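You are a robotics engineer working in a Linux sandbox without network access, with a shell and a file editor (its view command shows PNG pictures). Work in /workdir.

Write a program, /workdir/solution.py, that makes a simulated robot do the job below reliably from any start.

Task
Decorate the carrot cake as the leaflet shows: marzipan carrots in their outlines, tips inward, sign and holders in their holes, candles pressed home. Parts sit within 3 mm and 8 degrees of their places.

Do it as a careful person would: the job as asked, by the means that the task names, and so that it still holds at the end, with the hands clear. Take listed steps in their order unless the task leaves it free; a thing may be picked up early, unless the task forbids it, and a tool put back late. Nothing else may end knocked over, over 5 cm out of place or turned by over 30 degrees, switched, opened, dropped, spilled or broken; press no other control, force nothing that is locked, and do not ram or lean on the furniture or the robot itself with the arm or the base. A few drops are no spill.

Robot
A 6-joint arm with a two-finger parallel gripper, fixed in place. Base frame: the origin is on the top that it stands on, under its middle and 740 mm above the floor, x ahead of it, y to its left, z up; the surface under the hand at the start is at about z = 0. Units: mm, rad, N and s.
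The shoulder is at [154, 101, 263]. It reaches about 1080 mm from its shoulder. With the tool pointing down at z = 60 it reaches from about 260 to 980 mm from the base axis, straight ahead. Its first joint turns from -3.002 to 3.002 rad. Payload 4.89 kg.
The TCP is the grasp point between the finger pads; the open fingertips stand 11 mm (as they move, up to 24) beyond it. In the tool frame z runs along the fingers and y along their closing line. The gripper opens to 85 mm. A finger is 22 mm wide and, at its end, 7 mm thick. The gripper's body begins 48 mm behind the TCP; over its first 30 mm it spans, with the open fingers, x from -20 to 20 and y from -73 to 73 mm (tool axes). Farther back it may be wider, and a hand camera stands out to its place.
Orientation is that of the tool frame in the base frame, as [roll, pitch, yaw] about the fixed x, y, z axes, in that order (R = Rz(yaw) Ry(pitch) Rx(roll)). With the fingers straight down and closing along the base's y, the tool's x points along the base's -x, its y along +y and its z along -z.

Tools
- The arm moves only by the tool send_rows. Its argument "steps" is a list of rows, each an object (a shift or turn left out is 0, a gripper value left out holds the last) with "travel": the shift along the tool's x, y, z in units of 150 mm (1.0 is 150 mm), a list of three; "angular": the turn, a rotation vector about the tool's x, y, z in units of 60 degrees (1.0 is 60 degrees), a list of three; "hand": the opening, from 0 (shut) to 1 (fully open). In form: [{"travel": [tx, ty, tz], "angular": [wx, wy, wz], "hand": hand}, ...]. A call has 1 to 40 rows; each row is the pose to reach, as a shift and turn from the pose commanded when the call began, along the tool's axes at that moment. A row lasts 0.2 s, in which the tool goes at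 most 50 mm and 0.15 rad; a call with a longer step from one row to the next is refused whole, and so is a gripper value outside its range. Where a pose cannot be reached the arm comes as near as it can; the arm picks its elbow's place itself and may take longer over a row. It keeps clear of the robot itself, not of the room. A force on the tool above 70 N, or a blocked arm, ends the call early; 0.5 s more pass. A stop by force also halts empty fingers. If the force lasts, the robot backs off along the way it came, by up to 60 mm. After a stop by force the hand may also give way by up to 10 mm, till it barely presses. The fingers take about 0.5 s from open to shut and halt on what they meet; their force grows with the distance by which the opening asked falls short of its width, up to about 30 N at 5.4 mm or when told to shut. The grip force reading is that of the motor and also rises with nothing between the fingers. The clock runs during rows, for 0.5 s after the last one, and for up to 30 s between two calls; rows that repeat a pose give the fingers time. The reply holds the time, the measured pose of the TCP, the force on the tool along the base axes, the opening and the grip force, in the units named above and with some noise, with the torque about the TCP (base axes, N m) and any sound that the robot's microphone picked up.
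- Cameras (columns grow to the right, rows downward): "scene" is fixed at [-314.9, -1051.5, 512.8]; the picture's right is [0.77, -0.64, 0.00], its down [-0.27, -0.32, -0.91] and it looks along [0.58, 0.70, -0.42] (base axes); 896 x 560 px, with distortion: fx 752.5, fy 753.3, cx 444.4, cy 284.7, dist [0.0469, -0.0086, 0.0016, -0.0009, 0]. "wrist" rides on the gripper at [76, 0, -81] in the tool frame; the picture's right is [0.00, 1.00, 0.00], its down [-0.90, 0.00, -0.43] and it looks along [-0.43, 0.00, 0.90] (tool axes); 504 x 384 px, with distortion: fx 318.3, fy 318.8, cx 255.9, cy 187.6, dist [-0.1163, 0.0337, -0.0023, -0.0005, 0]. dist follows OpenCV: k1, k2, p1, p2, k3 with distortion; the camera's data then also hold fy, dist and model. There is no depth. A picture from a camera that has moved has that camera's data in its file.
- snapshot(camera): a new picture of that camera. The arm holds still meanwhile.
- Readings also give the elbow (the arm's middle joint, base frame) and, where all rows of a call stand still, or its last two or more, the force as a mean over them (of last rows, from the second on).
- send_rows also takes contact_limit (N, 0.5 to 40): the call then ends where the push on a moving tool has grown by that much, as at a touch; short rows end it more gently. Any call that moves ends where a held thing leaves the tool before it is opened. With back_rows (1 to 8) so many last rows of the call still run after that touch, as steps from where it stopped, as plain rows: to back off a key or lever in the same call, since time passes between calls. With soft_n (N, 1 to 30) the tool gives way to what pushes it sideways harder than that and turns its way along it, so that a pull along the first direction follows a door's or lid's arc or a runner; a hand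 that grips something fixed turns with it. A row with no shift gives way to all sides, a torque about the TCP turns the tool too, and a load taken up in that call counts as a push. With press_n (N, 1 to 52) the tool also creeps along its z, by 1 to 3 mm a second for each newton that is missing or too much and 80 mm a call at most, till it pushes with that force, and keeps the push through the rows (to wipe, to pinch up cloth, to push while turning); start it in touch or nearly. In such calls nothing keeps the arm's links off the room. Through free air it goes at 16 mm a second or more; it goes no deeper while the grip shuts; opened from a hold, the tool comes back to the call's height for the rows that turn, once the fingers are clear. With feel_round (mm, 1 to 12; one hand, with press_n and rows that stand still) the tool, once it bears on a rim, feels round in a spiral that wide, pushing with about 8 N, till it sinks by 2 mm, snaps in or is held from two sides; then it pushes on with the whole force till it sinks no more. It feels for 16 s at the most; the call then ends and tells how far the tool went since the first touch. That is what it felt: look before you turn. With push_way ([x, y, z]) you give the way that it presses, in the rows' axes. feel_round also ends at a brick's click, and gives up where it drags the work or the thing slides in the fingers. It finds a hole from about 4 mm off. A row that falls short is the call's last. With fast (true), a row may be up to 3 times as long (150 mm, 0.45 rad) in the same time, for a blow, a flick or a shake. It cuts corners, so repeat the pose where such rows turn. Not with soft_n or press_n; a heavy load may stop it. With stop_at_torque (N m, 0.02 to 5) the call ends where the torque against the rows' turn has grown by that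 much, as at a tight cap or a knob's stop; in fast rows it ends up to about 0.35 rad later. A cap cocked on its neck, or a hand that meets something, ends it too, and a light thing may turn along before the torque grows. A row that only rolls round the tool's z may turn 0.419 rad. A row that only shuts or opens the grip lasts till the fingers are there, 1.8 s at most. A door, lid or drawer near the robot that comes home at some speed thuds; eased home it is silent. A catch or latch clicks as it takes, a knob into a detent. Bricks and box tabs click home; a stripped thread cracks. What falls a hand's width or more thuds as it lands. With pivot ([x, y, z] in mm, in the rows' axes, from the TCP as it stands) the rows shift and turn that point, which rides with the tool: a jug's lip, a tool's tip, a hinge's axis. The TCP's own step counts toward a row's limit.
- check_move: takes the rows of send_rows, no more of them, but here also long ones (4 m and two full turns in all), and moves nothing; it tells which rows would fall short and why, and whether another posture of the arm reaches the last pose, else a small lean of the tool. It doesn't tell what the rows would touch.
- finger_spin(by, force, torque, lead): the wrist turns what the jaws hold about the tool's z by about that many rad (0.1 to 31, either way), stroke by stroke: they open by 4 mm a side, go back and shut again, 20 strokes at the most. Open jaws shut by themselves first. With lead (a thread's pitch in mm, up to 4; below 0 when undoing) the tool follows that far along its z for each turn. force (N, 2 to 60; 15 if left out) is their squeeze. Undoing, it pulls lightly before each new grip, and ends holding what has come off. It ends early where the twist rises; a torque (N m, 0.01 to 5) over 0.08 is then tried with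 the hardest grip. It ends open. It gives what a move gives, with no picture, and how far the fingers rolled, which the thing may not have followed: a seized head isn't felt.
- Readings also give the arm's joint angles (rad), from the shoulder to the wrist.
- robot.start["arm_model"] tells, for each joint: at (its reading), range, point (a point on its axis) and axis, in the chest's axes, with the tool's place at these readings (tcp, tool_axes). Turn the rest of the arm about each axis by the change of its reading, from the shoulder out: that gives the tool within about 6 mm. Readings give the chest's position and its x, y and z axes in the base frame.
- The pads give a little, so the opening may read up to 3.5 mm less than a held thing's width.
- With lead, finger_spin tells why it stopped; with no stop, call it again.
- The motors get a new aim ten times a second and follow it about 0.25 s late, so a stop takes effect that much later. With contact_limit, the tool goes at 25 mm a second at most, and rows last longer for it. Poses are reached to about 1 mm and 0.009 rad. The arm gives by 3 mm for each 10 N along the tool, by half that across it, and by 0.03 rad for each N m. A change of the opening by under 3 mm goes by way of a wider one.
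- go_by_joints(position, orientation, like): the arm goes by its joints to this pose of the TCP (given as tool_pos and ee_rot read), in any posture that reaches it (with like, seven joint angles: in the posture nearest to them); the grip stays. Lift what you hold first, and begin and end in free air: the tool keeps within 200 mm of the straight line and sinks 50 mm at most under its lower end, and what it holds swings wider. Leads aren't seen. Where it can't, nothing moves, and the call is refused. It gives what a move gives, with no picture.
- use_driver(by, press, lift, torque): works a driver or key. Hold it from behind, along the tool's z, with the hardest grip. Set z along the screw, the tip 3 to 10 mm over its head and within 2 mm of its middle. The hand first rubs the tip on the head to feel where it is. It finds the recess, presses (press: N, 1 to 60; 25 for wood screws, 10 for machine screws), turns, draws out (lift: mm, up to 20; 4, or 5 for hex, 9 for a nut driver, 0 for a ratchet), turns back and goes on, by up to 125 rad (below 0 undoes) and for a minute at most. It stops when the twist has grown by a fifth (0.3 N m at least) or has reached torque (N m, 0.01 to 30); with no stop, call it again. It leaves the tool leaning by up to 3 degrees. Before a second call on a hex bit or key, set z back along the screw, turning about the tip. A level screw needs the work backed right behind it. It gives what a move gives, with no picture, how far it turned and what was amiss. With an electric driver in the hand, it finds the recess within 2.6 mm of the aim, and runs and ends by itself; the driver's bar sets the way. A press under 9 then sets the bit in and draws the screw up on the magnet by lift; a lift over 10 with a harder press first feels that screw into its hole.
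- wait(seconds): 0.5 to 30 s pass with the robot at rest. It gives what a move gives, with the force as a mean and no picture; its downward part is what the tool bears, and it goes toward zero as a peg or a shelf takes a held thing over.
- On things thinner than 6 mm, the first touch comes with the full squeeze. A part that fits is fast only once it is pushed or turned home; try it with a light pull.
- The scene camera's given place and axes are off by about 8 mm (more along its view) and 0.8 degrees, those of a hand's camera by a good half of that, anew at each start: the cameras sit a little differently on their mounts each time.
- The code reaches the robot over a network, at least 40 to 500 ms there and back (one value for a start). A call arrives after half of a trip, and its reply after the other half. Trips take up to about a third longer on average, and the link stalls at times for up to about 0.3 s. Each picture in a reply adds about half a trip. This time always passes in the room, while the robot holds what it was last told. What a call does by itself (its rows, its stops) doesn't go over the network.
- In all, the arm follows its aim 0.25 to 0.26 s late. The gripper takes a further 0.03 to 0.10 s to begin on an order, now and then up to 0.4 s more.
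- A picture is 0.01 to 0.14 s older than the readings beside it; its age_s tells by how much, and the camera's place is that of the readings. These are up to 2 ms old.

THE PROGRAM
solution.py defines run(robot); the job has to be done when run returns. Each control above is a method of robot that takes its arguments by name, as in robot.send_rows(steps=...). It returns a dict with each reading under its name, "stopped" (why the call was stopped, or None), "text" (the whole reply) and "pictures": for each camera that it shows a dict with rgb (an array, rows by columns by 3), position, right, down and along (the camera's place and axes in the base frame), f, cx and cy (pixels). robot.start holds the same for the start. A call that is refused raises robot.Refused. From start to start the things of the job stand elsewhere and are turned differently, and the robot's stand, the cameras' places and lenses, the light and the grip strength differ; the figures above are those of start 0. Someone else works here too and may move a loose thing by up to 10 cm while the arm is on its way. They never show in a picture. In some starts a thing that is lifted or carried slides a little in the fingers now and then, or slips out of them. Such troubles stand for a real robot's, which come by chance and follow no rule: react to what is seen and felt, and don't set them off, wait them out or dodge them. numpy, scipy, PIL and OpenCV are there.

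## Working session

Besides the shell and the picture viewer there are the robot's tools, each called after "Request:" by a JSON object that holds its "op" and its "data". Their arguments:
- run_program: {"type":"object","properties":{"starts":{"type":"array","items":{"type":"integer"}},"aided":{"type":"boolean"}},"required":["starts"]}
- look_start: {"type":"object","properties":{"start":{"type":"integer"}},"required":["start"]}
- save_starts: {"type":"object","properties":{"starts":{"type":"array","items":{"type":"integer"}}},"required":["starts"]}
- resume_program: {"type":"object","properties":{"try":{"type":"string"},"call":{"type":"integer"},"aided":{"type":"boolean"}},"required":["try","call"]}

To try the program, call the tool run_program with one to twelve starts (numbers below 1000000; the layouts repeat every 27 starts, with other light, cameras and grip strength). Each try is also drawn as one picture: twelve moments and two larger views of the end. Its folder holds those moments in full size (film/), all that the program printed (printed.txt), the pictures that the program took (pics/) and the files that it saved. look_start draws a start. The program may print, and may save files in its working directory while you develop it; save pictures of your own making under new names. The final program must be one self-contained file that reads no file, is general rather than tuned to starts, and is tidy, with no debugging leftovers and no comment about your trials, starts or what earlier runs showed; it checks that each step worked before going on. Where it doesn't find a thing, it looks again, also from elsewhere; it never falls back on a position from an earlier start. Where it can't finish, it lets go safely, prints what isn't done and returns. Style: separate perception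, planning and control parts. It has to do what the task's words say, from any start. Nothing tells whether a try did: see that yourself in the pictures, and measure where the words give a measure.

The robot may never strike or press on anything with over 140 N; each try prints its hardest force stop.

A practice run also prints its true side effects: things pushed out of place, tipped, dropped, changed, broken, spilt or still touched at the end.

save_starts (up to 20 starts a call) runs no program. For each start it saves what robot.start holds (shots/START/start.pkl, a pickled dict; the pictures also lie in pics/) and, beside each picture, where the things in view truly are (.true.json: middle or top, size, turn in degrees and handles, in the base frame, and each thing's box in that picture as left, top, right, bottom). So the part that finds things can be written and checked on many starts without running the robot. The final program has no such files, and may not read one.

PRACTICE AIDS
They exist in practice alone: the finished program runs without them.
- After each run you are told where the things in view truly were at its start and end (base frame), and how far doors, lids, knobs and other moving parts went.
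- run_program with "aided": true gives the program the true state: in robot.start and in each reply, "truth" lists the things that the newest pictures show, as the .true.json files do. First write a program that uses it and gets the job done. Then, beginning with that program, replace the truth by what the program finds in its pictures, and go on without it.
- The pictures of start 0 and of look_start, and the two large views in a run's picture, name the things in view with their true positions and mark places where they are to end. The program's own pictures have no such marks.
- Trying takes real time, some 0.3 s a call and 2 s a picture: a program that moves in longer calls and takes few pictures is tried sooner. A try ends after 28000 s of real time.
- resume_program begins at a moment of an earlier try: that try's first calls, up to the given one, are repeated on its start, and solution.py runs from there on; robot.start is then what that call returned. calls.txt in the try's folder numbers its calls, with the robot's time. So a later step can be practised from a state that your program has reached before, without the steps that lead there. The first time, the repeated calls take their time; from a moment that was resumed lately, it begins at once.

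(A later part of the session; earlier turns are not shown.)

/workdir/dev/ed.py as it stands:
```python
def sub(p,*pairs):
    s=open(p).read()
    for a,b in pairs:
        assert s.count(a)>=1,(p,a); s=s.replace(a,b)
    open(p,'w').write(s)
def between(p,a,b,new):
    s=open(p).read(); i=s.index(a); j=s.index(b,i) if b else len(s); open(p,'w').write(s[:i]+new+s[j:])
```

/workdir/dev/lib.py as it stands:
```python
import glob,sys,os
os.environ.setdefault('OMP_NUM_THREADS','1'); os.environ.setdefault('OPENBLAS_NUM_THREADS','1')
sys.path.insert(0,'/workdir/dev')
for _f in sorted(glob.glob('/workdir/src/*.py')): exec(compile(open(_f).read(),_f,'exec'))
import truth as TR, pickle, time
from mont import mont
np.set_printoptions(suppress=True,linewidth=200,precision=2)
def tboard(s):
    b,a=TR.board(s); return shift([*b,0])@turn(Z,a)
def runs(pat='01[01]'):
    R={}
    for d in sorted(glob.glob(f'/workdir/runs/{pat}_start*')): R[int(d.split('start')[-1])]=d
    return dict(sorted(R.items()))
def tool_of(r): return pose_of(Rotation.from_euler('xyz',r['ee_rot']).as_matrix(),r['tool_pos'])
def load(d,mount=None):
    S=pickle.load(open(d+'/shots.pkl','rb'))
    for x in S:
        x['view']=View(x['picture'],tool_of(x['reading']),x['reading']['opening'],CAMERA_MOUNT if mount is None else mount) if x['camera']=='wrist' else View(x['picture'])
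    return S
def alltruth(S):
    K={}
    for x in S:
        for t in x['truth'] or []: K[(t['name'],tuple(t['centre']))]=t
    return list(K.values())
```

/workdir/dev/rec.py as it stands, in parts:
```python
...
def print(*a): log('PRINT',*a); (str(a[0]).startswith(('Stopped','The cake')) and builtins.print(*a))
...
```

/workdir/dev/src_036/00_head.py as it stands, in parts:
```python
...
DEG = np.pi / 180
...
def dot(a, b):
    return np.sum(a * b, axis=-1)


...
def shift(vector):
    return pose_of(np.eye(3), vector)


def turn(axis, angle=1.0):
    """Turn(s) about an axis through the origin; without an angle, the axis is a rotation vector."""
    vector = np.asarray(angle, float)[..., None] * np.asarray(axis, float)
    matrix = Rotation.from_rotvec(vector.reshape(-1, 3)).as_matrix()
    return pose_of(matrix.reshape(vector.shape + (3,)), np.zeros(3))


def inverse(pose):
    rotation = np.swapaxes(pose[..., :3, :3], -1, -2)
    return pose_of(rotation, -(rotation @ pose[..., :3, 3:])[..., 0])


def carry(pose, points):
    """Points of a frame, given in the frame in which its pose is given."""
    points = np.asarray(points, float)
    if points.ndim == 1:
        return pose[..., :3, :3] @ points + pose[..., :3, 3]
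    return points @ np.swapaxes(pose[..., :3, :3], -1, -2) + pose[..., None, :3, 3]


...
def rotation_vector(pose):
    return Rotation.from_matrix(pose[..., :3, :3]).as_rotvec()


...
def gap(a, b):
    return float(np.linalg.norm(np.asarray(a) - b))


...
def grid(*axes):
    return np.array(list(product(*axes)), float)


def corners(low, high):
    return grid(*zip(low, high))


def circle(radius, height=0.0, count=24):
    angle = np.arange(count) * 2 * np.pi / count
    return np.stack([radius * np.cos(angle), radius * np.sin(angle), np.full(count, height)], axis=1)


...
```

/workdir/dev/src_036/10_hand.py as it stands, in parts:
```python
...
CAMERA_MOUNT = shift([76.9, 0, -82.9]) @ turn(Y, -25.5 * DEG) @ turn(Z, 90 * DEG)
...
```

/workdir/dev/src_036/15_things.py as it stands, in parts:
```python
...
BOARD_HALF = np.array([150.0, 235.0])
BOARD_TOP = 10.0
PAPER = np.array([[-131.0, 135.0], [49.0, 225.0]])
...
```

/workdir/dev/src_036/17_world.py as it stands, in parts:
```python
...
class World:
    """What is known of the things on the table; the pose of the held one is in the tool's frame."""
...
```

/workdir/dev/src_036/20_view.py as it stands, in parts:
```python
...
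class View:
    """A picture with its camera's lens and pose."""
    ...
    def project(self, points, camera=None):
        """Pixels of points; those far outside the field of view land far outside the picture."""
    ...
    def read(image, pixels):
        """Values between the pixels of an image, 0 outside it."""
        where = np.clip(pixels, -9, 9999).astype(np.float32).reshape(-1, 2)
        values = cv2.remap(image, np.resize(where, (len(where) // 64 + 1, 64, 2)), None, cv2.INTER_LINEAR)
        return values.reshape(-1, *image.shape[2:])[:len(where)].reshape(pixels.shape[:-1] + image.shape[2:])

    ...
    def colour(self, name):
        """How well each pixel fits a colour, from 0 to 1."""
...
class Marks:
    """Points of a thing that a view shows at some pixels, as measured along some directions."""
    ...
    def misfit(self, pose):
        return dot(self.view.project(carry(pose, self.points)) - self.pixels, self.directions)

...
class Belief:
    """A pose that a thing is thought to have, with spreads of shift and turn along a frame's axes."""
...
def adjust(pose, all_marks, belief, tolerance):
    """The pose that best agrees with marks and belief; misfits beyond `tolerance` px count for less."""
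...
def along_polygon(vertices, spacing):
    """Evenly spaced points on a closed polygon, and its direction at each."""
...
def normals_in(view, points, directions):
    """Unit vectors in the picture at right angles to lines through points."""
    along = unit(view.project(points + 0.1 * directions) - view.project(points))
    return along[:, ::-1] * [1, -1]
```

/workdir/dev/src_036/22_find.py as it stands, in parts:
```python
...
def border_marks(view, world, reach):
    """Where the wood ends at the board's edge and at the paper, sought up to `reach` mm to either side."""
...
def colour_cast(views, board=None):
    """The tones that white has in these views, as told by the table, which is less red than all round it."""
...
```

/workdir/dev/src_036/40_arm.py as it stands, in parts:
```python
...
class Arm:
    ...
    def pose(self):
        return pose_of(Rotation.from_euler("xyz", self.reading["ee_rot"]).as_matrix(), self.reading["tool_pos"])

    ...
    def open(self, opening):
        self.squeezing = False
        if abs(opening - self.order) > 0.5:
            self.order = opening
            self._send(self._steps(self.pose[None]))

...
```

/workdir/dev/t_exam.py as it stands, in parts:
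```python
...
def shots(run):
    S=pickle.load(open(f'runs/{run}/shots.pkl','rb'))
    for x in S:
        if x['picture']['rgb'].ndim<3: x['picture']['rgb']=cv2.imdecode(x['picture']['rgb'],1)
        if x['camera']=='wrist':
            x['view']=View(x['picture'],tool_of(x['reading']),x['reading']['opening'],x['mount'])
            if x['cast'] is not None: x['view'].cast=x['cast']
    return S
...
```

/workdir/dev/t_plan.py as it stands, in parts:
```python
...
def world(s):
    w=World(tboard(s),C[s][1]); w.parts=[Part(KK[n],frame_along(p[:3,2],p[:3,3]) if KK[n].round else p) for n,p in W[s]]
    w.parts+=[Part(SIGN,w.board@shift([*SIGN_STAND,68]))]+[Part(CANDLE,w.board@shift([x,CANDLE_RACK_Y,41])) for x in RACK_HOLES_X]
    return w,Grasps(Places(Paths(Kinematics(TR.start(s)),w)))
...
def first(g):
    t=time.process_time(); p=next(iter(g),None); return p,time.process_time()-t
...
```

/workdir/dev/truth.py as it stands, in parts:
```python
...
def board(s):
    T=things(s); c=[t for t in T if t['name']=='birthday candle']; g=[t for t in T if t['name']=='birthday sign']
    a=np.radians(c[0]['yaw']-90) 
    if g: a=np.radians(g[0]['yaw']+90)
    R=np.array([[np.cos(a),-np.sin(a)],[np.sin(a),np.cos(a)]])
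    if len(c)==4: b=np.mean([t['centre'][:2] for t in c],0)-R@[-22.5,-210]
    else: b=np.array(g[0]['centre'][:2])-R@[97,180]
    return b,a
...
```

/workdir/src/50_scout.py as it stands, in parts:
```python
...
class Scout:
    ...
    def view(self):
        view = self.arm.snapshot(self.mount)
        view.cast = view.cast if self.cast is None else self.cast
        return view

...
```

```bash
cd /workdir; cp dev/solution_038.py solution.py; grep -v '^   #' runs/039_start1010/log.txt | grep -v '^FIND\|^CAKE \[\|SEATED' | cut -c1-170 | head -120
```

```text
BEARINGS mount [ 2.7  0.6 -1.9] [0.1 0.2 0.3] cake [ 447.  -217.7   78.7] [ 0.   0.  44.8] board [ 517.2 -289.7] [([447.0, -218.0, 46.0], -45.0), ([447.0, -218.0, 16.0], 
EXAMINE carrot [ 405.9 -423.     6.5] tilt 0  yaw 1 err [-0.1 -0.1 -0.5] ttilt 0 tyaw 2.0
ADVANCE carrot cpu 12 clock 61.6
CONFIRM carrot [ 405.9 -423.2    6.5] tilt 0  yaw 2 err [-0.1 -0.3 -0.5] ttilt 0 tyaw 2.0
TOOK carrot grip 0 o32>15.2 0 pad(-6,2)  
HOVER 2 d0 0 pt0
LOWERED True  
EXAMINE carrot [ 338.4 -310.2   16.5] tilt 0  yaw 133 err [-0.2 -0.8 -0.5] ttilt 0 tyaw 133.0
ADVANCE carrot cpu 15 clock 130.1
CONFIRM carrot [ 338.4 -310.1   16.5] tilt 0  yaw 133 err [-0.2 -0.7 -0.5] ttilt 0 tyaw 133.0
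PRINT Trying again: the fingers did not get hold of the carrot.
EXAMINE carrot [308.2  -6.3   6.5] GONE
EXAMINE carrot [ 339.9 -308.    16.5] GONE
EXAMINE carrot [ 395.8 -342.1   16.5] tilt 0  yaw 148 err [ 0.1 -0.7 -0.5] ttilt 0 tyaw 148.0
ADVANCE carrot cpu 18 clock 193.2
CONFIRM carrot [ 395.8 -342.1   16.5] tilt 0  yaw 148 err [ 0.  -0.8 -0.5] ttilt 0 tyaw 148.0
TOOK carrot grip 0 o32>15.5 30^ pad(-6,3)  
HOVER 0 d0 30^ pt0
CAKE NOT CONFIRMED
HOVER 1 d2 29^ pt0
LOWERED True  
EXAMINE carrot [325.  -12.2   6.5] GONE
EXAMINE carrot [315.  -18.3   6.5] GONE
EXAMINE carrot [273.6 -82.7   6.2] GONE
EXAMINE carrot [282.9 -63.5   6.2] GONE
EXAMINE carrot [ 409.6 -269.5   86.9] tilt 1  yaw -132 err [-0.1  0.2  1.9] ttilt 0 tyaw -132.0
ADVANCE carrot cpu 54 clock 462.5
CONFIRM carrot [ 409.5 -269.4   86.5] tilt 9  yaw -131 err [-0.2  0.3  1.4] ttilt 0 tyaw -132.0
TOOK carrot grip 0 o32>14.8 8 pad(-8,3)  bench
HOVER -1 d0 0 pt0
DOUBT carrot 1 0.07 [-0.5 -0.7  0.6] [ 0.  -0.5  2.6] err [-63.7  -1.8   0.3] ttilt 0 tyaw -44.0
DOUBT carrot 1 0.08 [ 0.8 -0.3  0.8] [ 0.2 -2.4 -2.1] err [-64.   -3.4   0.3] ttilt 0 tyaw -44.0
DOUBT carrot 1 0.06 [ 0.6 -0.8 -1.2] [ 0.1 -1.  -3.3] err [-64.2  -3.   -1.5] ttilt 0 tyaw -44.0
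PRINT A carrot is not in its place.
EXAMINE carrot [ 479.6 -266.6   84.6] tilt 0  yaw -43 err [ 0.  -0.2 -0.4] ttilt 0 tyaw -44.0
ADVANCE carrot cpu 57 clock 553.1
PRINT Trying again: the hand cannot get at a carrot.
EXAMINE carrot [ 467.1 -272.4   84.6] GONE
EXAMINE carrot [ 395.8 -278.3   83.6] GONE
EXAMINE carrot [ 357.7 -450.3    6.5] tilt 0  yaw -139 err [ 0.5 -0.  -0.5] ttilt 0 tyaw -139.0
ADVANCE carrot cpu 62 clock 608.4
CONFIRM carrot [ 357.8 -450.3    6.5] tilt 0  yaw -139 err [ 0.6 -0.1 -0.5] ttilt 0 tyaw -139.0
TOOK carrot grip 0 o32>15.5 0 pad(0,4)  
HOVER 1 d0 0 pt0
CAKE NOT CONFIRMED
HOVER 1 d0 0 pt0
LOWERED True  
EXAMINE carrot [298.7 -35.5   6.2] GONE
EXAMINE carrot [300.4 -42.6   6.6] GONE
EXAMINE carrot [314.9 -27.    6.5] GONE
EXAMINE carrot [304.8 -32.3   6.5] GONE
EXAMINE carrot [311.3 -16.2   6.5] GONE
EXAMINE carrot [ 412.6 -247.5   84.3] tilt 0  yaw -137 err [ 0.2 -0.1 -0.7] ttilt 0 tyaw -137.0
ADVANCE carrot cpu 90 clock 857.9
SHOVE True [-18.4  17.   -0. ] 24v
DOUBT carrot 1 0.83 [ 0.2 -2.5  0. ] [-0.2  0.6 -2.9] err [ 0.2  0.6 -0.5] ttilt 0 tyaw -139.0
DOUBT carrot 1 0.82 [ 0.4 -2.6 -0.1] [-0.7  0.5 -2.8] err [-0.1  0.5 -0.6] ttilt 0 tyaw -139.0
DOUBT carrot 1 0.85 [ 0.7 -2.7 -0. ] [-0.6  0.4 -2.9] err [-0.2  0.4 -0.6] ttilt 0 tyaw -139.0
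PRINT A carrot is not in its place.
EXAMINE carrot [ 410.1 -245.7   84.2] tilt 0  yaw -140 err [-0.   0.5 -0.8] ttilt 0 tyaw -139.0
ADVANCE carrot cpu 95 clock 928.9
SHOVE True [47.5 51.4 -0. ] 14^
EXAMINE carrot [ 414.4 -242.5   84.4] tilt 0  yaw -143 err [ 0.4  0.5 -0.6] ttilt 0 tyaw -143.0
ADVANCE carrot cpu 100 clock 985.7
CONFIRM carrot [ 414.4 -242.5   84.4] tilt 0  yaw -143 err [ 0.4  0.6 -0.6] ttilt 0 tyaw -143.0
TOOK carrot grip 0 o32>15.8 0 pad(0,4)  
HOVER 1 d0 0 pt0
LOWERED True  
EXAMINE carrot [ 457.6 -194.3   84.2] GONE
EXAMINE carrot [320.   -9.5   6.4] GONE
EXAMINE carrot [324.1 -13.8   5.8] GONE
EXAMINE carrot [324.5 -15.1   6.5] GONE
EXAMINE carrot [315.2 -11.3   7.2] GONE
EXAMINE carrot [ 400.4 -255.5   86.4] tilt 4  yaw -132 err [-0.3  0.3  1.4] ttilt 0 tyaw -132.0
ADVANCE carrot cpu 117 clock 1122.7
CONFIRM carrot [ 400.3 -255.4   86.4] tilt 4  yaw -132 err [-0.3  0.3  1.4] ttilt 0 tyaw -132.0
PRINT Trying again: the fingers did not get hold of the carrot.
DOUBT carrot 1 0.87 [-1.9 -2.4  0.1] [-0.1  1.3 -6.2] err [-0.   0.6 -0.2] ttilt 0 tyaw -139.0
DOUBT carrot 1 0.95 [-1.9 -2.1 -0.2] [ 0.4  0.6 -6.4] err [ 0.2  0.4 -0.5] ttilt 0 tyaw -139.0
DOUBT carrot 1 0.92 [-1.8 -2.3 -0.4] [ 0.5 -0.1 -5.9] err [-0.   0.6 -0.8] ttilt 0 tyaw -139.0
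PRINT A carrot is not in its place.
EXAMINE carrot [ 400.9 -251.8   86.4] GONE
EXAMINE carrot [ 400.5 -253.9   84.3] tilt 0  yaw -139 err [ 0.2  0.3 -0.7] ttilt 0 tyaw -139.0
ADVANCE carrot cpu 123 clock 1207.8
CONFIRM carrot [ 400.4 -253.9   84.3] tilt 0  yaw -139 err [ 0.2  0.3 -0.7] ttilt 0 tyaw -139.0
TOOK carrot grip 0 o32>15.6 0 pad(0,4)  
HOVER 1 d0 0 pt0
CAKE NOT CONFIRMED
HOVER 1 d0 0 pt0
LOWERED True  
EXAMINE carrot [291.2 -21.3   7.7] GONE
EXAMINE carrot [292.8 -28.2   6.5] GONE
EXAMINE carrot [290.7 -31.9   6.2] GONE
EXAMINE carrot [293.  -29.8  11.2] GONE
EXAMINE carrot [295.4 -37.6   6.5] GONE
EXAMINE carrot [294.1 -28.2   6.5] GONE
EXAMINE carrot [285.5 -27.3   6.5] GONE
EXAMINE carrot [310.3  -0.9   6.5] GONE
EXAMINE carrot [ 405.4 -225.8   84.2] tilt 0  yaw -137 err [ 0.1  0.6 -0.8] ttilt 0 tyaw -137.0
ADVANCE carrot cpu 157 clock 1491.9
CONFIRM carrot [ 405.5 -225.8   84.2] tilt 0  yaw -137 err [ 0.1  0.6 -0.8] ttilt 0 tyaw -137.0
PRINT Trying again: the fingers did not get hold of the carrot.
DOUBT carrot 1 0.86 [0.2 2.  1. ] [-0.3  0.5  8.4] err [ 0.2  0.6 -0.3] ttilt 0 tyaw -130.0
DOUBT carrot 1 0.84 [0.2 2.  1. ] [-0.7 -0.3  8. ] err [ 0.2  0.6 -0.4] ttilt 0 tyaw -130.0
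DOUBT carrot 1 0.84 [0.1 2.  0.9] [-0.7 -0.3  8.2] err [ 0.3  0.7 -0.5] ttilt 0 tyaw -130.0
PRINT A carrot is not in its place.
EXAMINE carrot [ 458.5 -245.2   84.2] GONE
EXAMINE carrot [ 526.8 -255.7   84.5] GONE
EXAMINE carrot [319.7  19.2   6.2] GONE
EXAMINE carrot [ 408.  -222.1   83.5] tilt 0  yaw -131 err [ 0.3  0.7 -1.5] ttilt 0 tyaw -131.0
ADVANCE carrot cpu 165 clock 1593.6
CONFIRM carrot [ 408.  -222.1   83.5] tilt 0  yaw -131 err [ 0.2  0.7 -1.5] ttilt 0 tyaw -131.0
TOOK carrot grip 0 o32>16.1 0 pad(0,4)  
HOVER 1 d0 0 pt1
CAKE NOT CONFIRMED
HOVER 1 d0 0 pt0
LOWERED True  
EXAMINE carrot [323.8  16.3   6.2] GONE
EXAMINE carrot [319.3  14.4   6.5] GONE
EXAMINE carrot [317.6   9.8   6.5] GONE
```

View /workdir/runs/039_start1010/film.png

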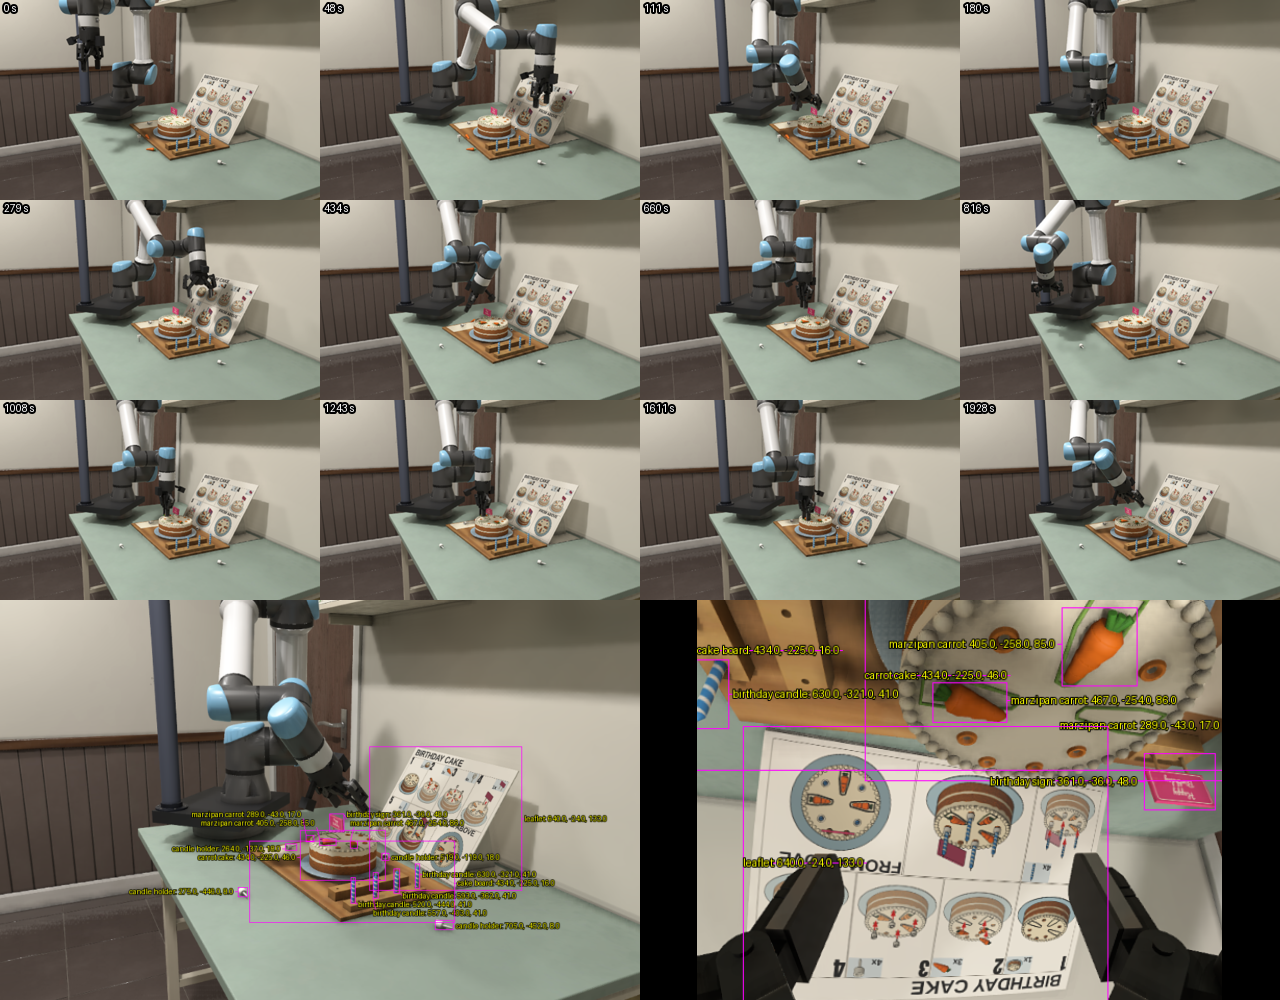

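```bash
cd /workdir && cat > dev/t_1010.py <<'EOF'
from t_exam import *
np.set_printoptions(suppress=True,precision=1,linewidth=200)
S=shots('039_start1010')
last=None
for i,x in enumerate(S):
    T={t['name']:t for t in x['truth'] or []}
    if 'cake board' in T:
        t=T['cake board']; k=(t['centre'],t['yaw'])
        if k!=last: print(i,x['n'],x['reading']['clock'],x['tag'],k,'hand',x['reading']['tool_pos'],'prev hand',S[i-1]['reading']['tool_pos'],T.get('leaflet',{}).get('centre')); last=k
b=None
for i,x in enumerate(S):
    if x['board'] is not None and (b is None or not np.allclose(b,x['board'])): b=x['board']; print(i,x['tag'],b[:2,3],np.degrees(rotation_vector(b))[2])
ims=[]
for x in S[:6]:
    im=x['picture']['rgb'][...,::-1].copy(); v=x['view']
    for B,c in ((S[0]['board'],(255,0,0)),(S[1]['board'],(0,255,0)),(S[7]['board'],(0,0,255))):
      for low,high in ((-BOARD_HALF,BOARD_HALF),PAPER):
        P=along_polygon(corners([*low,10],[*high,10])[[0,4,6,2]],10)[0]
        for p in v.project(carry(B,P)):
            if abs(p).max()<2000: cv2.circle(im,tuple(int(a) for a in p),1,c,-1)
    ims.append(im)
cv2.imwrite('pics/a.png',np.vstack([np.hstack(ims[:3]),np.hstack(ims[3:])]))
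EOF
./py dev/t_1010.py | cut -c1-220; cat src/20_view.py
```

```text
0 3 4.2 _find_board ([447.0, -218.0, 16.0], -45.0) hand [448.4, -336.7, 303.7] prev hand [525.2, -244.3, 177.5] [631.0, -34.0, 133.0]
27 123 170.7 examine ([449.0, -211.0, 16.0], -46.0) hand [360.8, 0.1, 98.0] prev hand [275.5, -54.0, 102.5] [631.0, -34.0, 133.0]
66 266 377.7 examine ([436.0, -263.0, 16.0], -36.0) hand [355.8, -60.7, 95.7] prev hand [327.0, 34.3, 101.7] [631.0, -34.0, 133.0]
73 289 423.6 examine ([438.0, -249.0, 16.0], -39.0) hand [305.2, -81.7, 98.0] prev hand [258.8, -134.2, 103.3] [631.0, -33.0, 133.0]
77 302 443.2 examine ([440.0, -234.0, 16.0], -42.0) hand [315.1, -61.7, 94.6] prev hand [268.6, -116.6, 102.6] [631.0, -33.0, 133.0]
78 305 446.6 search ([443.0, -233.0, 16.0], -42.0) hand [421.8, -107.5, 195.5] prev hand [315.1, -61.7, 94.6] [631.0, -33.0, 133.0]
124 488 693.6 examine ([446.0, -222.0, 16.0], -45.0) hand [350.6, -18.8, 97.9] prev hand [329.9, -114.2, 85.6] [631.0, -33.0, 133.0]
146 559 798.3 examine ([448.0, -213.0, 16.0], -47.0) hand [362.8, 4.9, 96.8] prev hand [296.5, -70.4, 103.9] [631.0, -33.0, 133.0]
171 668 958.9 inspect/track_cake ([450.0, -212.0, 16.0], -46.0) hand [459.7, -214.2, 181.5] prev hand [478.7, -284.4, 139.1] [631.0, -33.0, 133.0]
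199 774 1100.2 examine ([434.0, -221.0, 16.0], -43.0) hand [339.5, 33.5, 96.3] prev hand [345.5, 42.1, 105.3] [631.0, -33.0, 133.0]
265 1014 1424.9 examine ([437.0, -204.0, 16.0], -46.0) hand [316.7, -11.6, 92.9] prev hand [293.1, -81.6, 103.8] [631.0, -33.0, 133.0]
269 1028 1447.5 examine ([442.0, -193.0, 16.0], -48.0) hand [363.5, 3.4, 99.4] prev hand [316.8, -78.4, 83.3] [636.0, -31.0, 133.0]
295 1121 1577.4 examine ([443.0, -189.0, 16.0], -49.0) hand [343.2, 66.6, 97.6] prev hand [342.0, -28.4, 103.6] [639.0, -29.0, 133.0]
329 1248 1766.4 examine ([433.0, -225.0, 16.0], -42.0) hand [357.9, -31.0, 98.7] prev hand [327.2, 66.1, 102.3] [640.0, -24.0, 133.0]
336 1283 1816.0  ([434.0, -225.0, 16.0], -42.0) hand [526.6, -364.1, 298.3] prev hand [468.8, -266.1, 178.6] [640.0, -24.0, 133.0]
0 _find_board [ 475. -300.] 45.0
1 _calibrate [ 521.7 -294. ] 45.343038801821166
6 search [ 517.2 -289.7] 44.7854080217235
26 examine [ 518.7 -287.2] 44.910017924576415
98 inspect/track_cake [ 506.9 -291.4] 47.302721389410195
209 inspect/track_cake [ 507.5 -287.7] 47.27929982620375
282 inspect/track_cake [ 554.  -316.9] 41.63191338637453
338 inspect/track_cake [ 534.6 -314.7] 47.8252416946772
353 inspect/track_cake [ 510.1 -291.6] 47.89363896774473


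# ======================================================================================
# Perception
# ======================================================================================


def ramp(values, low, high):
    """0 at `low`, 1 at `high`, and level beyond them."""
    return np.clip((values - low) / (high - low), 0, 1)


def band(values, middle, width):
    """1 within `width` of the middle, and 0 beyond twice that."""
    return ramp(np.abs(values - middle), 2 * width, width)


# Colours go by brightness and by tones: the logarithms of red and of blue over green, 0 for white.
TABLE_TONES = np.array([-0.10, -0.025])
COLOURS = {
    "wood": lambda light, red, blue: band(red, 0.29, 0.11) * band(blue, -0.38, 0.14),
    "table": lambda light, red, blue: ramp(red, -0.02, -0.06) * band(blue, -0.03, 0.08) * ramp(light, 40, 70),
    "cream": lambda light, red, blue: band(red, 0.03, 0.06) * band(blue, -0.06, 0.08) * ramp(light, 90, 130),
    "ring": lambda light, red, blue: ramp(red - blue, 0.33, 0.83) * ramp(red, 0.06, 0.18),
    "outline": lambda light, red, blue: ramp(-red - blue, 0.12, 0.85) * ramp(red, 0.04, -0.02),
    "orange": lambda light, red, blue: ramp(red, 0.38, 0.58) * ramp(blue, -0.3, -0.55),
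    "green": lambda light, red, blue: ramp(red, -0.05, -0.3) * ramp(blue, -0.15, -0.35),
    "pink": lambda light, red, blue: ramp(red, 0.15, 0.45) * ramp(blue, 0.0, 0.2),
    "blue": lambda light, red, blue: ramp(blue - red, 0.3, 0.55),
    "stripes": lambda light, red, blue: np.maximum(ramp(blue - red, 0.15, 0.3), COLOURS["white"](light, red, blue)),
    "white": lambda light, red, blue: (ramp(red, -0.075, -0.03) * ramp(red, 0.16, 0.07) * ramp(light, 25, 50)
                                       * ramp(blue + 0.8 * np.maximum(red - 0.02, 0), -0.055, -0.02)
                                       * ramp(blue, 0.1, 0.05)),
}


class View:
    """A picture with its camera's lens and pose."""

    def __init__(self, picture, tool=None, opening=None, mount=None):
        self.rgb = picture["rgb"].astype(np.float32)
        self.focal = np.array([picture["f"], picture.get("fy", picture["f"])])
        self.centre = np.array([picture["cx"], picture["cy"]])
        self.lens = np.array(picture.get("dist", np.zeros(5)), float)
        self.size = np.array(self.rgb.shape[1::-1])
        self.tool, self.opening = tool, opening
        self.cast, self.colours = np.array([0.02, -0.05]), {}
        if tool is None:
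            axes = np.stack([picture[name] for name in ("right", "down", "along")], axis=1)
            self.camera = pose_of(Rotation.from_matrix(axes).as_matrix(), picture["position"])
        else:
            self.camera = tool @ mount

    @property
    def eye(self):
        return self.camera[:3, 3]

    def project(self, points, camera=None):
        """Pixels of points; those far outside the field of view land far outside the picture."""
        camera = self.camera if camera is None else camera
        local = (points - camera[:3, 3]) @ camera[:3, :3]
        x, y = np.moveaxis(local[..., :2] / np.maximum(local[..., 2:], 1e-3), -1, 0)
        k1, k2, p1, p2, k3 = self.lens
        square = np.minimum(x * x + y * y, 1.6)
        gain = 1 + square * (k1 + square * (k2 + square * k3)) + 2 * np.clip(p1 * y + p2 * x, -0.1, 0.1)
        return self.centre + self.focal * np.stack([x * gain + p2 * square, y * gain + p1 * square], axis=-1)

    def rays(self, pixels):
        (fx, fy), (cx, cy) = self.focal, self.centre
        matrix = np.array([[fx, 0, cx], [0, fy, cy], [0, 0, 1]])
        flat = cv2.undistortPoints(np.array(pixels, float).reshape(-1, 1, 2), matrix, self.lens)[:, 0]
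        return unit(np.c_[flat, np.ones(len(flat))] @ self.camera[:3, :3].T)

    def on_level(self, pixels, height):
        rays = self.rays(pixels)
        return self.eye + rays * (height - self.eye[2]) / np.minimum(rays[:, 2:], -1e-3)

    def scale(self, point):
        """Pixels for each mm at a point."""
        return self.focal[0] / max((point - self.eye) @ self.camera[:3, 2], 1.0)

    @staticmethod
    def read(image, pixels):
        """Values between the pixels of an image, 0 outside it."""
        where = np.clip(pixels, -9, 9999).astype(np.float32).reshape(-1, 2)
        values = cv2.remap(image, np.resize(where, (len(where) // 64 + 1, 64, 2)), None, cv2.INTER_LINEAR)
        return values.reshape(-1, *image.shape[2:])[:len(where)].reshape(pixels.shape[:-1] + image.shape[2:])

    @cached_property
    def tones(self):
        """Brightness, and the logarithms of red and of blue over green."""
        red, green, blue = np.moveaxis(cv2.GaussianBlur(self.rgb, (0, 0), 0.6) + 4, -1, 0)
        return green, np.log(red / green), np.log(blue / green)

    def colour(self, name):
        """How well each pixel fits a colour, from 0 to 1."""
        key = (name, *self.cast)
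        if key not in self.colours:
            light, red, blue = self.tones
            fit = COLOURS[name](light, red - self.cast[0], blue - self.cast[1])
            if name == "white":
                fit = np.where(self.rgb.max(axis=-1) > 251, self._highlights(), fit)
            self.colours[key] = fit.astype(np.float32)
        return self.colours[key]

    def _highlights(self):
        """Overexposed patches that are too small to be the paper or the icing."""
        glaring = (self.rgb.max(axis=-1) > 251).astype(np.uint8)
        size = int(22 * self.focal[0] / max(self.eye[2] - 20, 100))
        wide = cv2.morphologyEx(glaring, cv2.MORPH_OPEN, cv2.getStructuringElement(cv2.MORPH_ELLIPSE, (size, size)))
        _, patches = cv2.connectedComponents(glaring)
        return ~np.isin(patches, patches[wide > 0]) & (self.rgb.min(axis=-1) > 225)

    def uncovered(self, shapes, margin):
        """1 where none of some convex shapes, each given by points, comes within `margin` pixels."""
        mask = np.ones(self.rgb.shape[:2], np.uint8)
        for points in shapes:
            if np.all((points - self.eye) @ self.camera[:3, 2] > 5):
                cv2.fillConvexPoly(mask, cv2.convexHull(np.round(self.project(points)).astype(np.int32)), 0)
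        return cv2.erode(mask, np.ones((2 * margin + 1,) * 2, np.uint8)).astype(np.float32)

    @cached_property
    def clear(self):
        """1 where the hand does not hide the view, else 0."""
        if self.tool is None:
            return self.uncovered([], 0)
        boxes = [corners(low, high) for low, high in finger_boxes(self.opening)]
        boxes += [box * [1, -1, 1] for box in boxes] + [corners([-20, -66, -70], [20, 66, -46])]
        return self.uncovered([carry(self.tool, box) for box in boxes], 4)


@dataclass
class Marks:
    """Points of a thing that a view shows at some pixels, as measured along some directions."""

    view: View
    points: np.ndarray
    pixels: np.ndarray
    directions: np.ndarray
    weight: float = 1.0

    def misfit(self, pose):
        return dot(self.view.project(carry(pose, self.points)) - self.pixels, self.directions)

    def slopes(self, pose, frame):
        """How the misfit grows as the thing shifts and turns along a frame's axes."""
        points = carry(pose, self.points)
        moved = self.view.project(points + 0.01 * frame[:3, :3].T[:, None]) - self.view.project(points)
        along = dot(moved, self.directions).T / 0.01
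        return np.c_[along, np.cross(carry(inverse(frame), points), along)]


@dataclass
class Belief:
    """A pose that a thing is thought to have, with spreads of shift and turn along a frame's axes."""

    pose: np.ndarray
    spread: np.ndarray
    axes: np.ndarray = field(default_factory=lambda: np.eye(4))

    def rows(self, pose):
        """Slopes and misfits, for nudges of the pose."""
        to_axes = self.axes[:3, :3].T
        off = np.r_[to_axes @ (pose - self.pose)[:3, 3], to_axes @ rotation_vector(pose @ inverse(self.pose))]
        spread = np.asarray(self.spread, float)
        return np.kron(np.eye(2), to_axes @ pose[:3, :3]) / spread[:, None], off / spread


def robust_weights(marks, misfit, tolerance):
    return marks.weight / np.sqrt(1 + (misfit / tolerance) ** 2)


def solve(rows):
    """The step that removes most of the misfit, for pairs of slopes and misfits."""
    slopes, misfits = map(np.concatenate, zip(*rows))
    return -np.linalg.lstsq(slopes, misfits, rcond=None)[0]


def adjust(pose, all_marks, belief, tolerance):
    """The pose that best agrees with marks and belief; misfits beyond `tolerance` px count for less."""
    for _ in range(2):
        rows = [belief.rows(pose)]
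        for marks in all_marks:
            misfit = marks.misfit(pose)
            weights = robust_weights(marks, misfit, tolerance)
            rows.append((marks.slopes(pose, pose) * weights[:, None], misfit * weights))
        pose = nudged(pose, solve(rows))
    return pose


def along_polygon(vertices, spacing):
    """Evenly spaced points on a closed polygon, and its direction at each."""
    points, directions = [], []
    for a, b in zip(vertices, np.roll(vertices, -1, axis=0)):
        count = max(round(gap(a, b) / spacing), 1)
        points.append(a + (b - a) * ((np.arange(count) + 0.5) / count)[:, None])
        directions.append(np.tile(unit(b - a), (count, 1)))
    return np.concatenate(points), np.concatenate(directions)


def normals_in(view, points, directions):
    """Unit vectors in the picture at right angles to lines through points."""
    along = unit(view.project(points + 0.1 * directions) - view.project(points))
    return along[:, ::-1] * [1, -1]
```

View /workdir/pics/a.png

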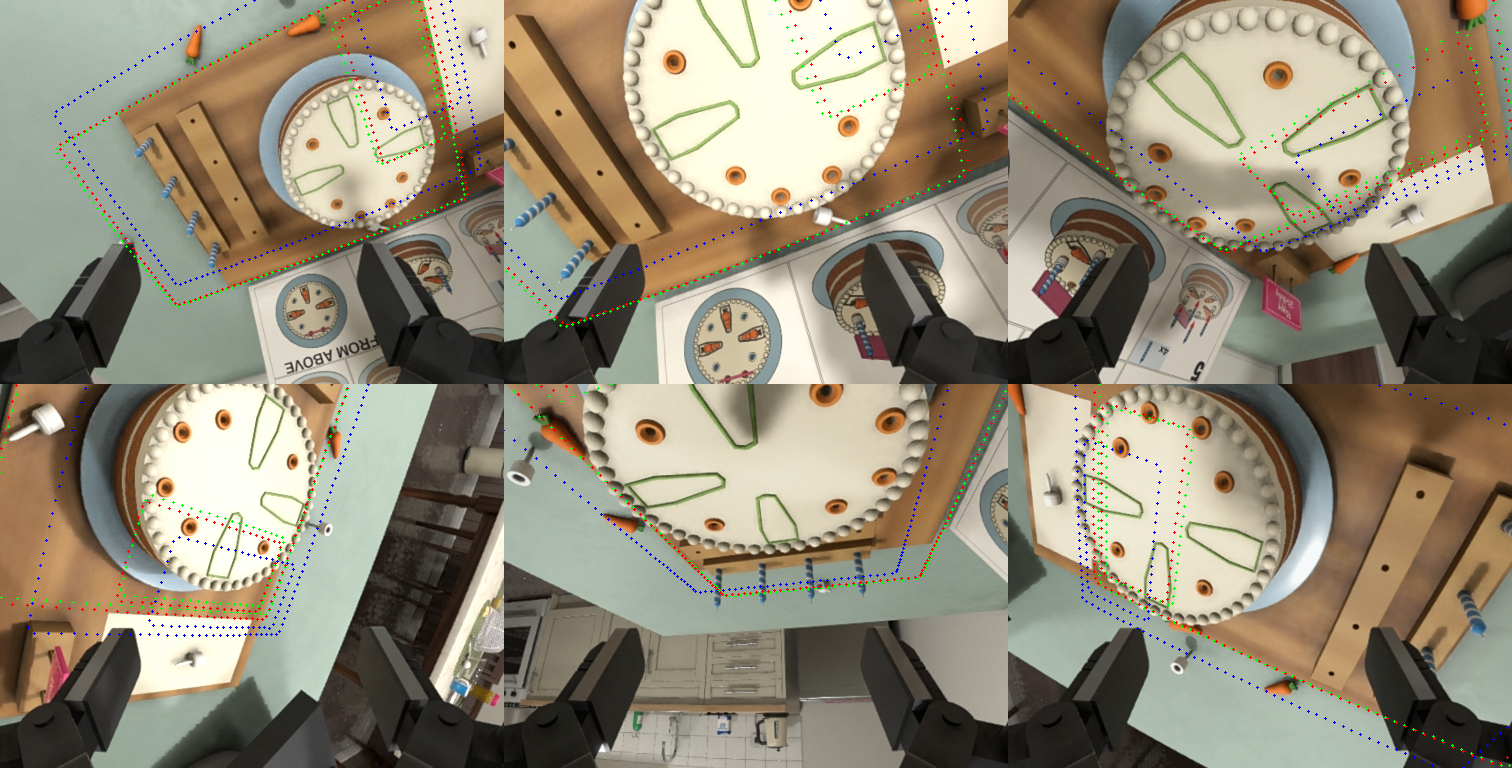

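```bash
cd /workdir && ls runs/*/shots.pkl | wc -l; ls shots | wc -l; cat > dev/mk_first.py <<'EOF'
from t_exam import *
import glob
out={}
for f in sorted(glob.glob('runs/*/shots.pkl')):
    run=f.split('/')[1]
    try: S=pickle.load(open(f,'rb'))
    except Exception: continue
    if len(S)<7 or 'mount' not in S[0] or 'cast' not in S[0] or S[0]['tag']!='_find_board': continue
    n=next((i for i,x in enumerate(S) if not x['tag'].startswith('_')),None)
    if n is None: continue
    out[run.split('_')[1]]=(run,S[:n+1])
pickle.dump(out,open('dev/first.pkl','wb')); print(len(out))
for k,(run,S) in out.items():
    T={t['name']:t for x in S for t in x['truth'] or []}
    if 'cake board' in T and 'carrot cake' in T:
        d=gap(np.array(T['cake board']['centre'][:2]),np.array(T['carrot cake']['centre'][:2]))
        e0=gap(np.array(T['cake board']['centre'][:2]),S[0]['board'][:2,3]) if S[0]['board'] is not None else -1
        e=gap(np.array(T['cake board']['centre'][:2]),S[-1]['board'][:2,3])
        print(f"{k[5:]}:c{d:.0f}/{e0:.0f}/{e:.1f}",end=' ')
EOF
./py dev/mk_first.py
```

```text
54
108
20
12:c181/16/1.2 0:c0/10/0.4 28:c0/59/1.1 30:c17/28/0.2 20:c0/56/1.4 62:c121/9/1.2 7:c0/3/1.0 8:c121/3/1.9 105:c0/19/1.2 2:c47/31/1.0 40:c0/26/1.7 16:c0/23/1.1 163:c0/20/0.7 35:c121/26/1.3 37:c174/21/0.8 64:c174/23/1.2 9:c109/49/1.0 14:c0/9/0.9 36:c109/-1/1.4 1010:c0/87/100.3 
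```

```bash
cd /workdir && cp -r src src_038 && cat > dev/e.py <<'EOF'
from ed import *
between('src/22_find.py','def border_marks(view, world, reach):','def colour_cast','''def border_marks(view, world, reach):
    """Where the wood ends at the board's edge and at the paper, sought up to `reach` mm to either side.

    It also gives the count of the points in sight at which it has sought.
    """
    marks, sought, steps = [], 0, np.linspace(-reach - 2, reach + 2, 41)
    for (low, high), sense, step_down in (((-BOARD_HALF, BOARD_HALF), 1, BOARD_TOP), (PAPER, -1, 0)):
        points, directions = along_polygon(corners([*low, BOARD_TOP], [*high, BOARD_TOP])[[0, 4, 6, 2]], 10)
        outward = sense * np.cross(directions, Z)
        points[:, 2] -= step_down * (dot(carry(inverse(world.board), view.eye) - points, outward) > 0)
        pixels = view.project(carry(world.board, points[:, None] + outward[:, None] * steps[:, None]))
        wood = view.read(view.colour("wood"), pixels)
        fall = np.minimum(wood[:, :-8], wood[:, 2:-6]) - np.maximum(wood[:, 6:-2], wood[:, 8:])
        fall = np.maximum(fall - 0.5, 0) * (np.abs(np.arange(fall.shape[1]) - fall.argmax(axis=1)[:, None]) < 4)
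        found = points + outward * (fall @ steps[4:-4] / np.maximum(fall.sum(axis=1), 1e-6))[:, None]
        placed = carry(world.board, points)
        in_sight = (view.read(view.clear, pixels).min(axis=1) > 0.5) & world.in_sight(view.eye, placed + Z)
        seen, sought = in_sight & (fall.sum(axis=1) > 0), sought + in_sight.sum()
        normals = normals_in(view, placed, directions @ world.board[:3, :3].T)
        marks.append(Marks(view, points[seen], view.project(carry(world.board, found))[seen], normals[seen]))
    return [some for some in marks if len(some.points)], sought


@dataclass
class BoardFit:
    """A pose of the board, and how many points of its borders in sight bear it out or do not."""

    pose: np.ndarray
    hits: int
    misses: int

    @property
    def sound(self):
        return self.hits > 30 and self.hits > 1.5 * self.misses


def fit_board_near(views, guess, cake):
    belief, trial = Belief(guess, [15, 15, 0.01, 1e-5, 1e-5, 0.03]), World(guess, cake)
    for reach in (60, 40, 25, 12, 6, 4):
        found, sought = zip(*(border_marks(view, trial, reach) for view in views))
        trial.board = adjust(trial.board, [*chain(*found)], belief, reach / 5)
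    hits = sum(np.sum(np.abs(marks.misfit(trial.board)) < 3) for marks in chain(*found))
    return BoardFit(trial.board, hits, sum(sought) - hits)


def fit_board(views, world):
    """The best fit from guesses round the believed pose, for any one guess may take one border for another."""
    guesses = world.board @ shift(grid([0, -65, 65], [0, -60, 60, -120, 120], [0]))
    return max((fit_board_near(views, guess, world.cake) for guess in guesses), key=lambda fit: fit.hits - fit.misses)


''')
EOF
./py dev/e.py; grep -n "def colour_cast" src/22_find.py; cat > dev/t_board.py <<'EOF'
from t_exam import *
import time
F=pickle.load(open('dev/first.pkl','rb')); rng=np.random.default_rng(0)
for k,(run,S) in F.items():
    T={t['name']:t for x in S for t in x['truth'] or []}; tb=T['cake board']; true=shift([*tb['centre'][:2],0])@turn(Z,(tb['yaw']+90)*DEG)
    def V(x,mount):
        p=dict(x['picture']); 
        if p['rgb'].ndim<3: p['rgb']=cv2.imdecode(p['rgb'],1)
        return View(p,tool_of(x['reading']),x['reading']['opening'],mount)
    x=[x for x in S if x['tag']=='_find_board'][-1]; v=V(x,CAMERA_MOUNT); v.cast=colour_cast([v],x['board'])
    err=lambda f:gap(f.pose[:2,3],true[:2,3])
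    def summary(views,guess,cake):
        t=time.time(); fits=[fit_board_near(views,g,cake) for g in guess@shift(grid([0,-65,65],[0,-60,60,-120,120],[0]))]; t=time.time()-t
        b=max(fits,key=lambda f:f.hits-f.misses); w=max((f for f in fits if err(f)>15),key=lambda f:f.hits-f.misses,default=b)
        return f"e{err(b):4.1f} {b.hits}/{b.misses} n{sum(err(f)<15 for f in fits)} wrong e{err(w):.0f} {w.hits}/{w.misses} {t:.1f}s"
    Vs=[V(y,S[-1]['mount']) for y in S[:-1] if y['camera']=='wrist']
    for u in Vs: u.cast=S[-1]['cast']
    print(k[5:],summary([v],x['board'],None),'|',summary(Vs,S[-1]['board'],S[-1]['cake']),flush=True)
EOF
./py dev/t_board.py
```

```text
99:def colour_cast(views, board=None):
12 e 8.0 65/77 n4 wrong e107 28/100 0.3s | e 1.2 215/147 n3 wrong e102 94/239 2.1s
0 e 9.8 111/72 n3 wrong e92 53/96 0.3s | e 0.7 429/153 n1 wrong e100 274/206 2.1s
28 e 4.5 69/42 n6 wrong e101 51/115 0.3s | e 0.9 322/208 n2 wrong e101 218/253 2.0s
30 e 2.0 101/56 n2 wrong e100 52/59 0.3s | e 0.1 369/218 n1 wrong e100 241/275 2.0s
20 e 3.8 69/56 n4 wrong e102 37/45 0.3s | e 0.5 274/206 n2 wrong e101 181/259 2.0s
62 e 4.6 106/40 n4 wrong e102 39/90 0.3s | e 1.3 284/153 n2 wrong e101 102/223 2.1s
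7 e169.1 23/46 n3 wrong e169 23/46 0.3s | e 0.4 338/186 n3 wrong e100 207/226 2.1s
8 e 1.0 99/49 n1 wrong e87 41/73 0.3s | e 2.1 244/168 n1 wrong e102 114/262 2.1s
105 e 2.1 119/24 n3 wrong e100 67/67 0.3s | e 1.1 340/146 n2 wrong e101 218/234 2.0s
2 e 4.5 126/48 n2 wrong e105 57/94 0.3s | e 0.8 330/168 n4 wrong e100 185/226 2.1s
40 e 4.9 131/63 n4 wrong e97 65/95 0.3s | e 1.1 420/181 n3 wrong e101 249/244 2.0s
16 e 3.1 122/47 n4 wrong e98 52/54 0.3s | e 1.2 355/187 n1 wrong e100 204/244 2.1s
163 e17.9 86/71 n0 wrong e18 86/71 0.3s | e 0.9 389/128 n1 wrong e100 235/199 2.1s
35 e 7.8 65/79 n4 wrong e74 33/87 0.3s | e 1.3 239/188 n1 wrong e99 117/270 2.0s
37 e 5.9 105/57 n2 wrong e33 60/86 0.3s | e 0.8 594/258 n1 wrong e99 319/400 4.2s
64 e12.7 92/91 n4 wrong e93 39/87 0.3s | e 0.9 249/137 n1 wrong e100 116/210 2.0s
9 e 3.4 99/88 n4 wrong e95 42/95 0.3s | e 0.7 337/103 n2 wrong e100 153/206 2.1s
14 e 3.6 134/39 n3 wrong e99 60/85 0.3s | e 0.7 335/169 n1 wrong e101 181/242 2.1s
36 e 6.4 105/63 n1 wrong e102 52/89 0.3s | e 1.2 405/141 n2 wrong e101 170/191 2.8s
1010 e 4.3 93/27 n4 wrong e147 13/60 0.3s | e 0.4 362/160 n3 wrong e168 135/206 2.1s
```

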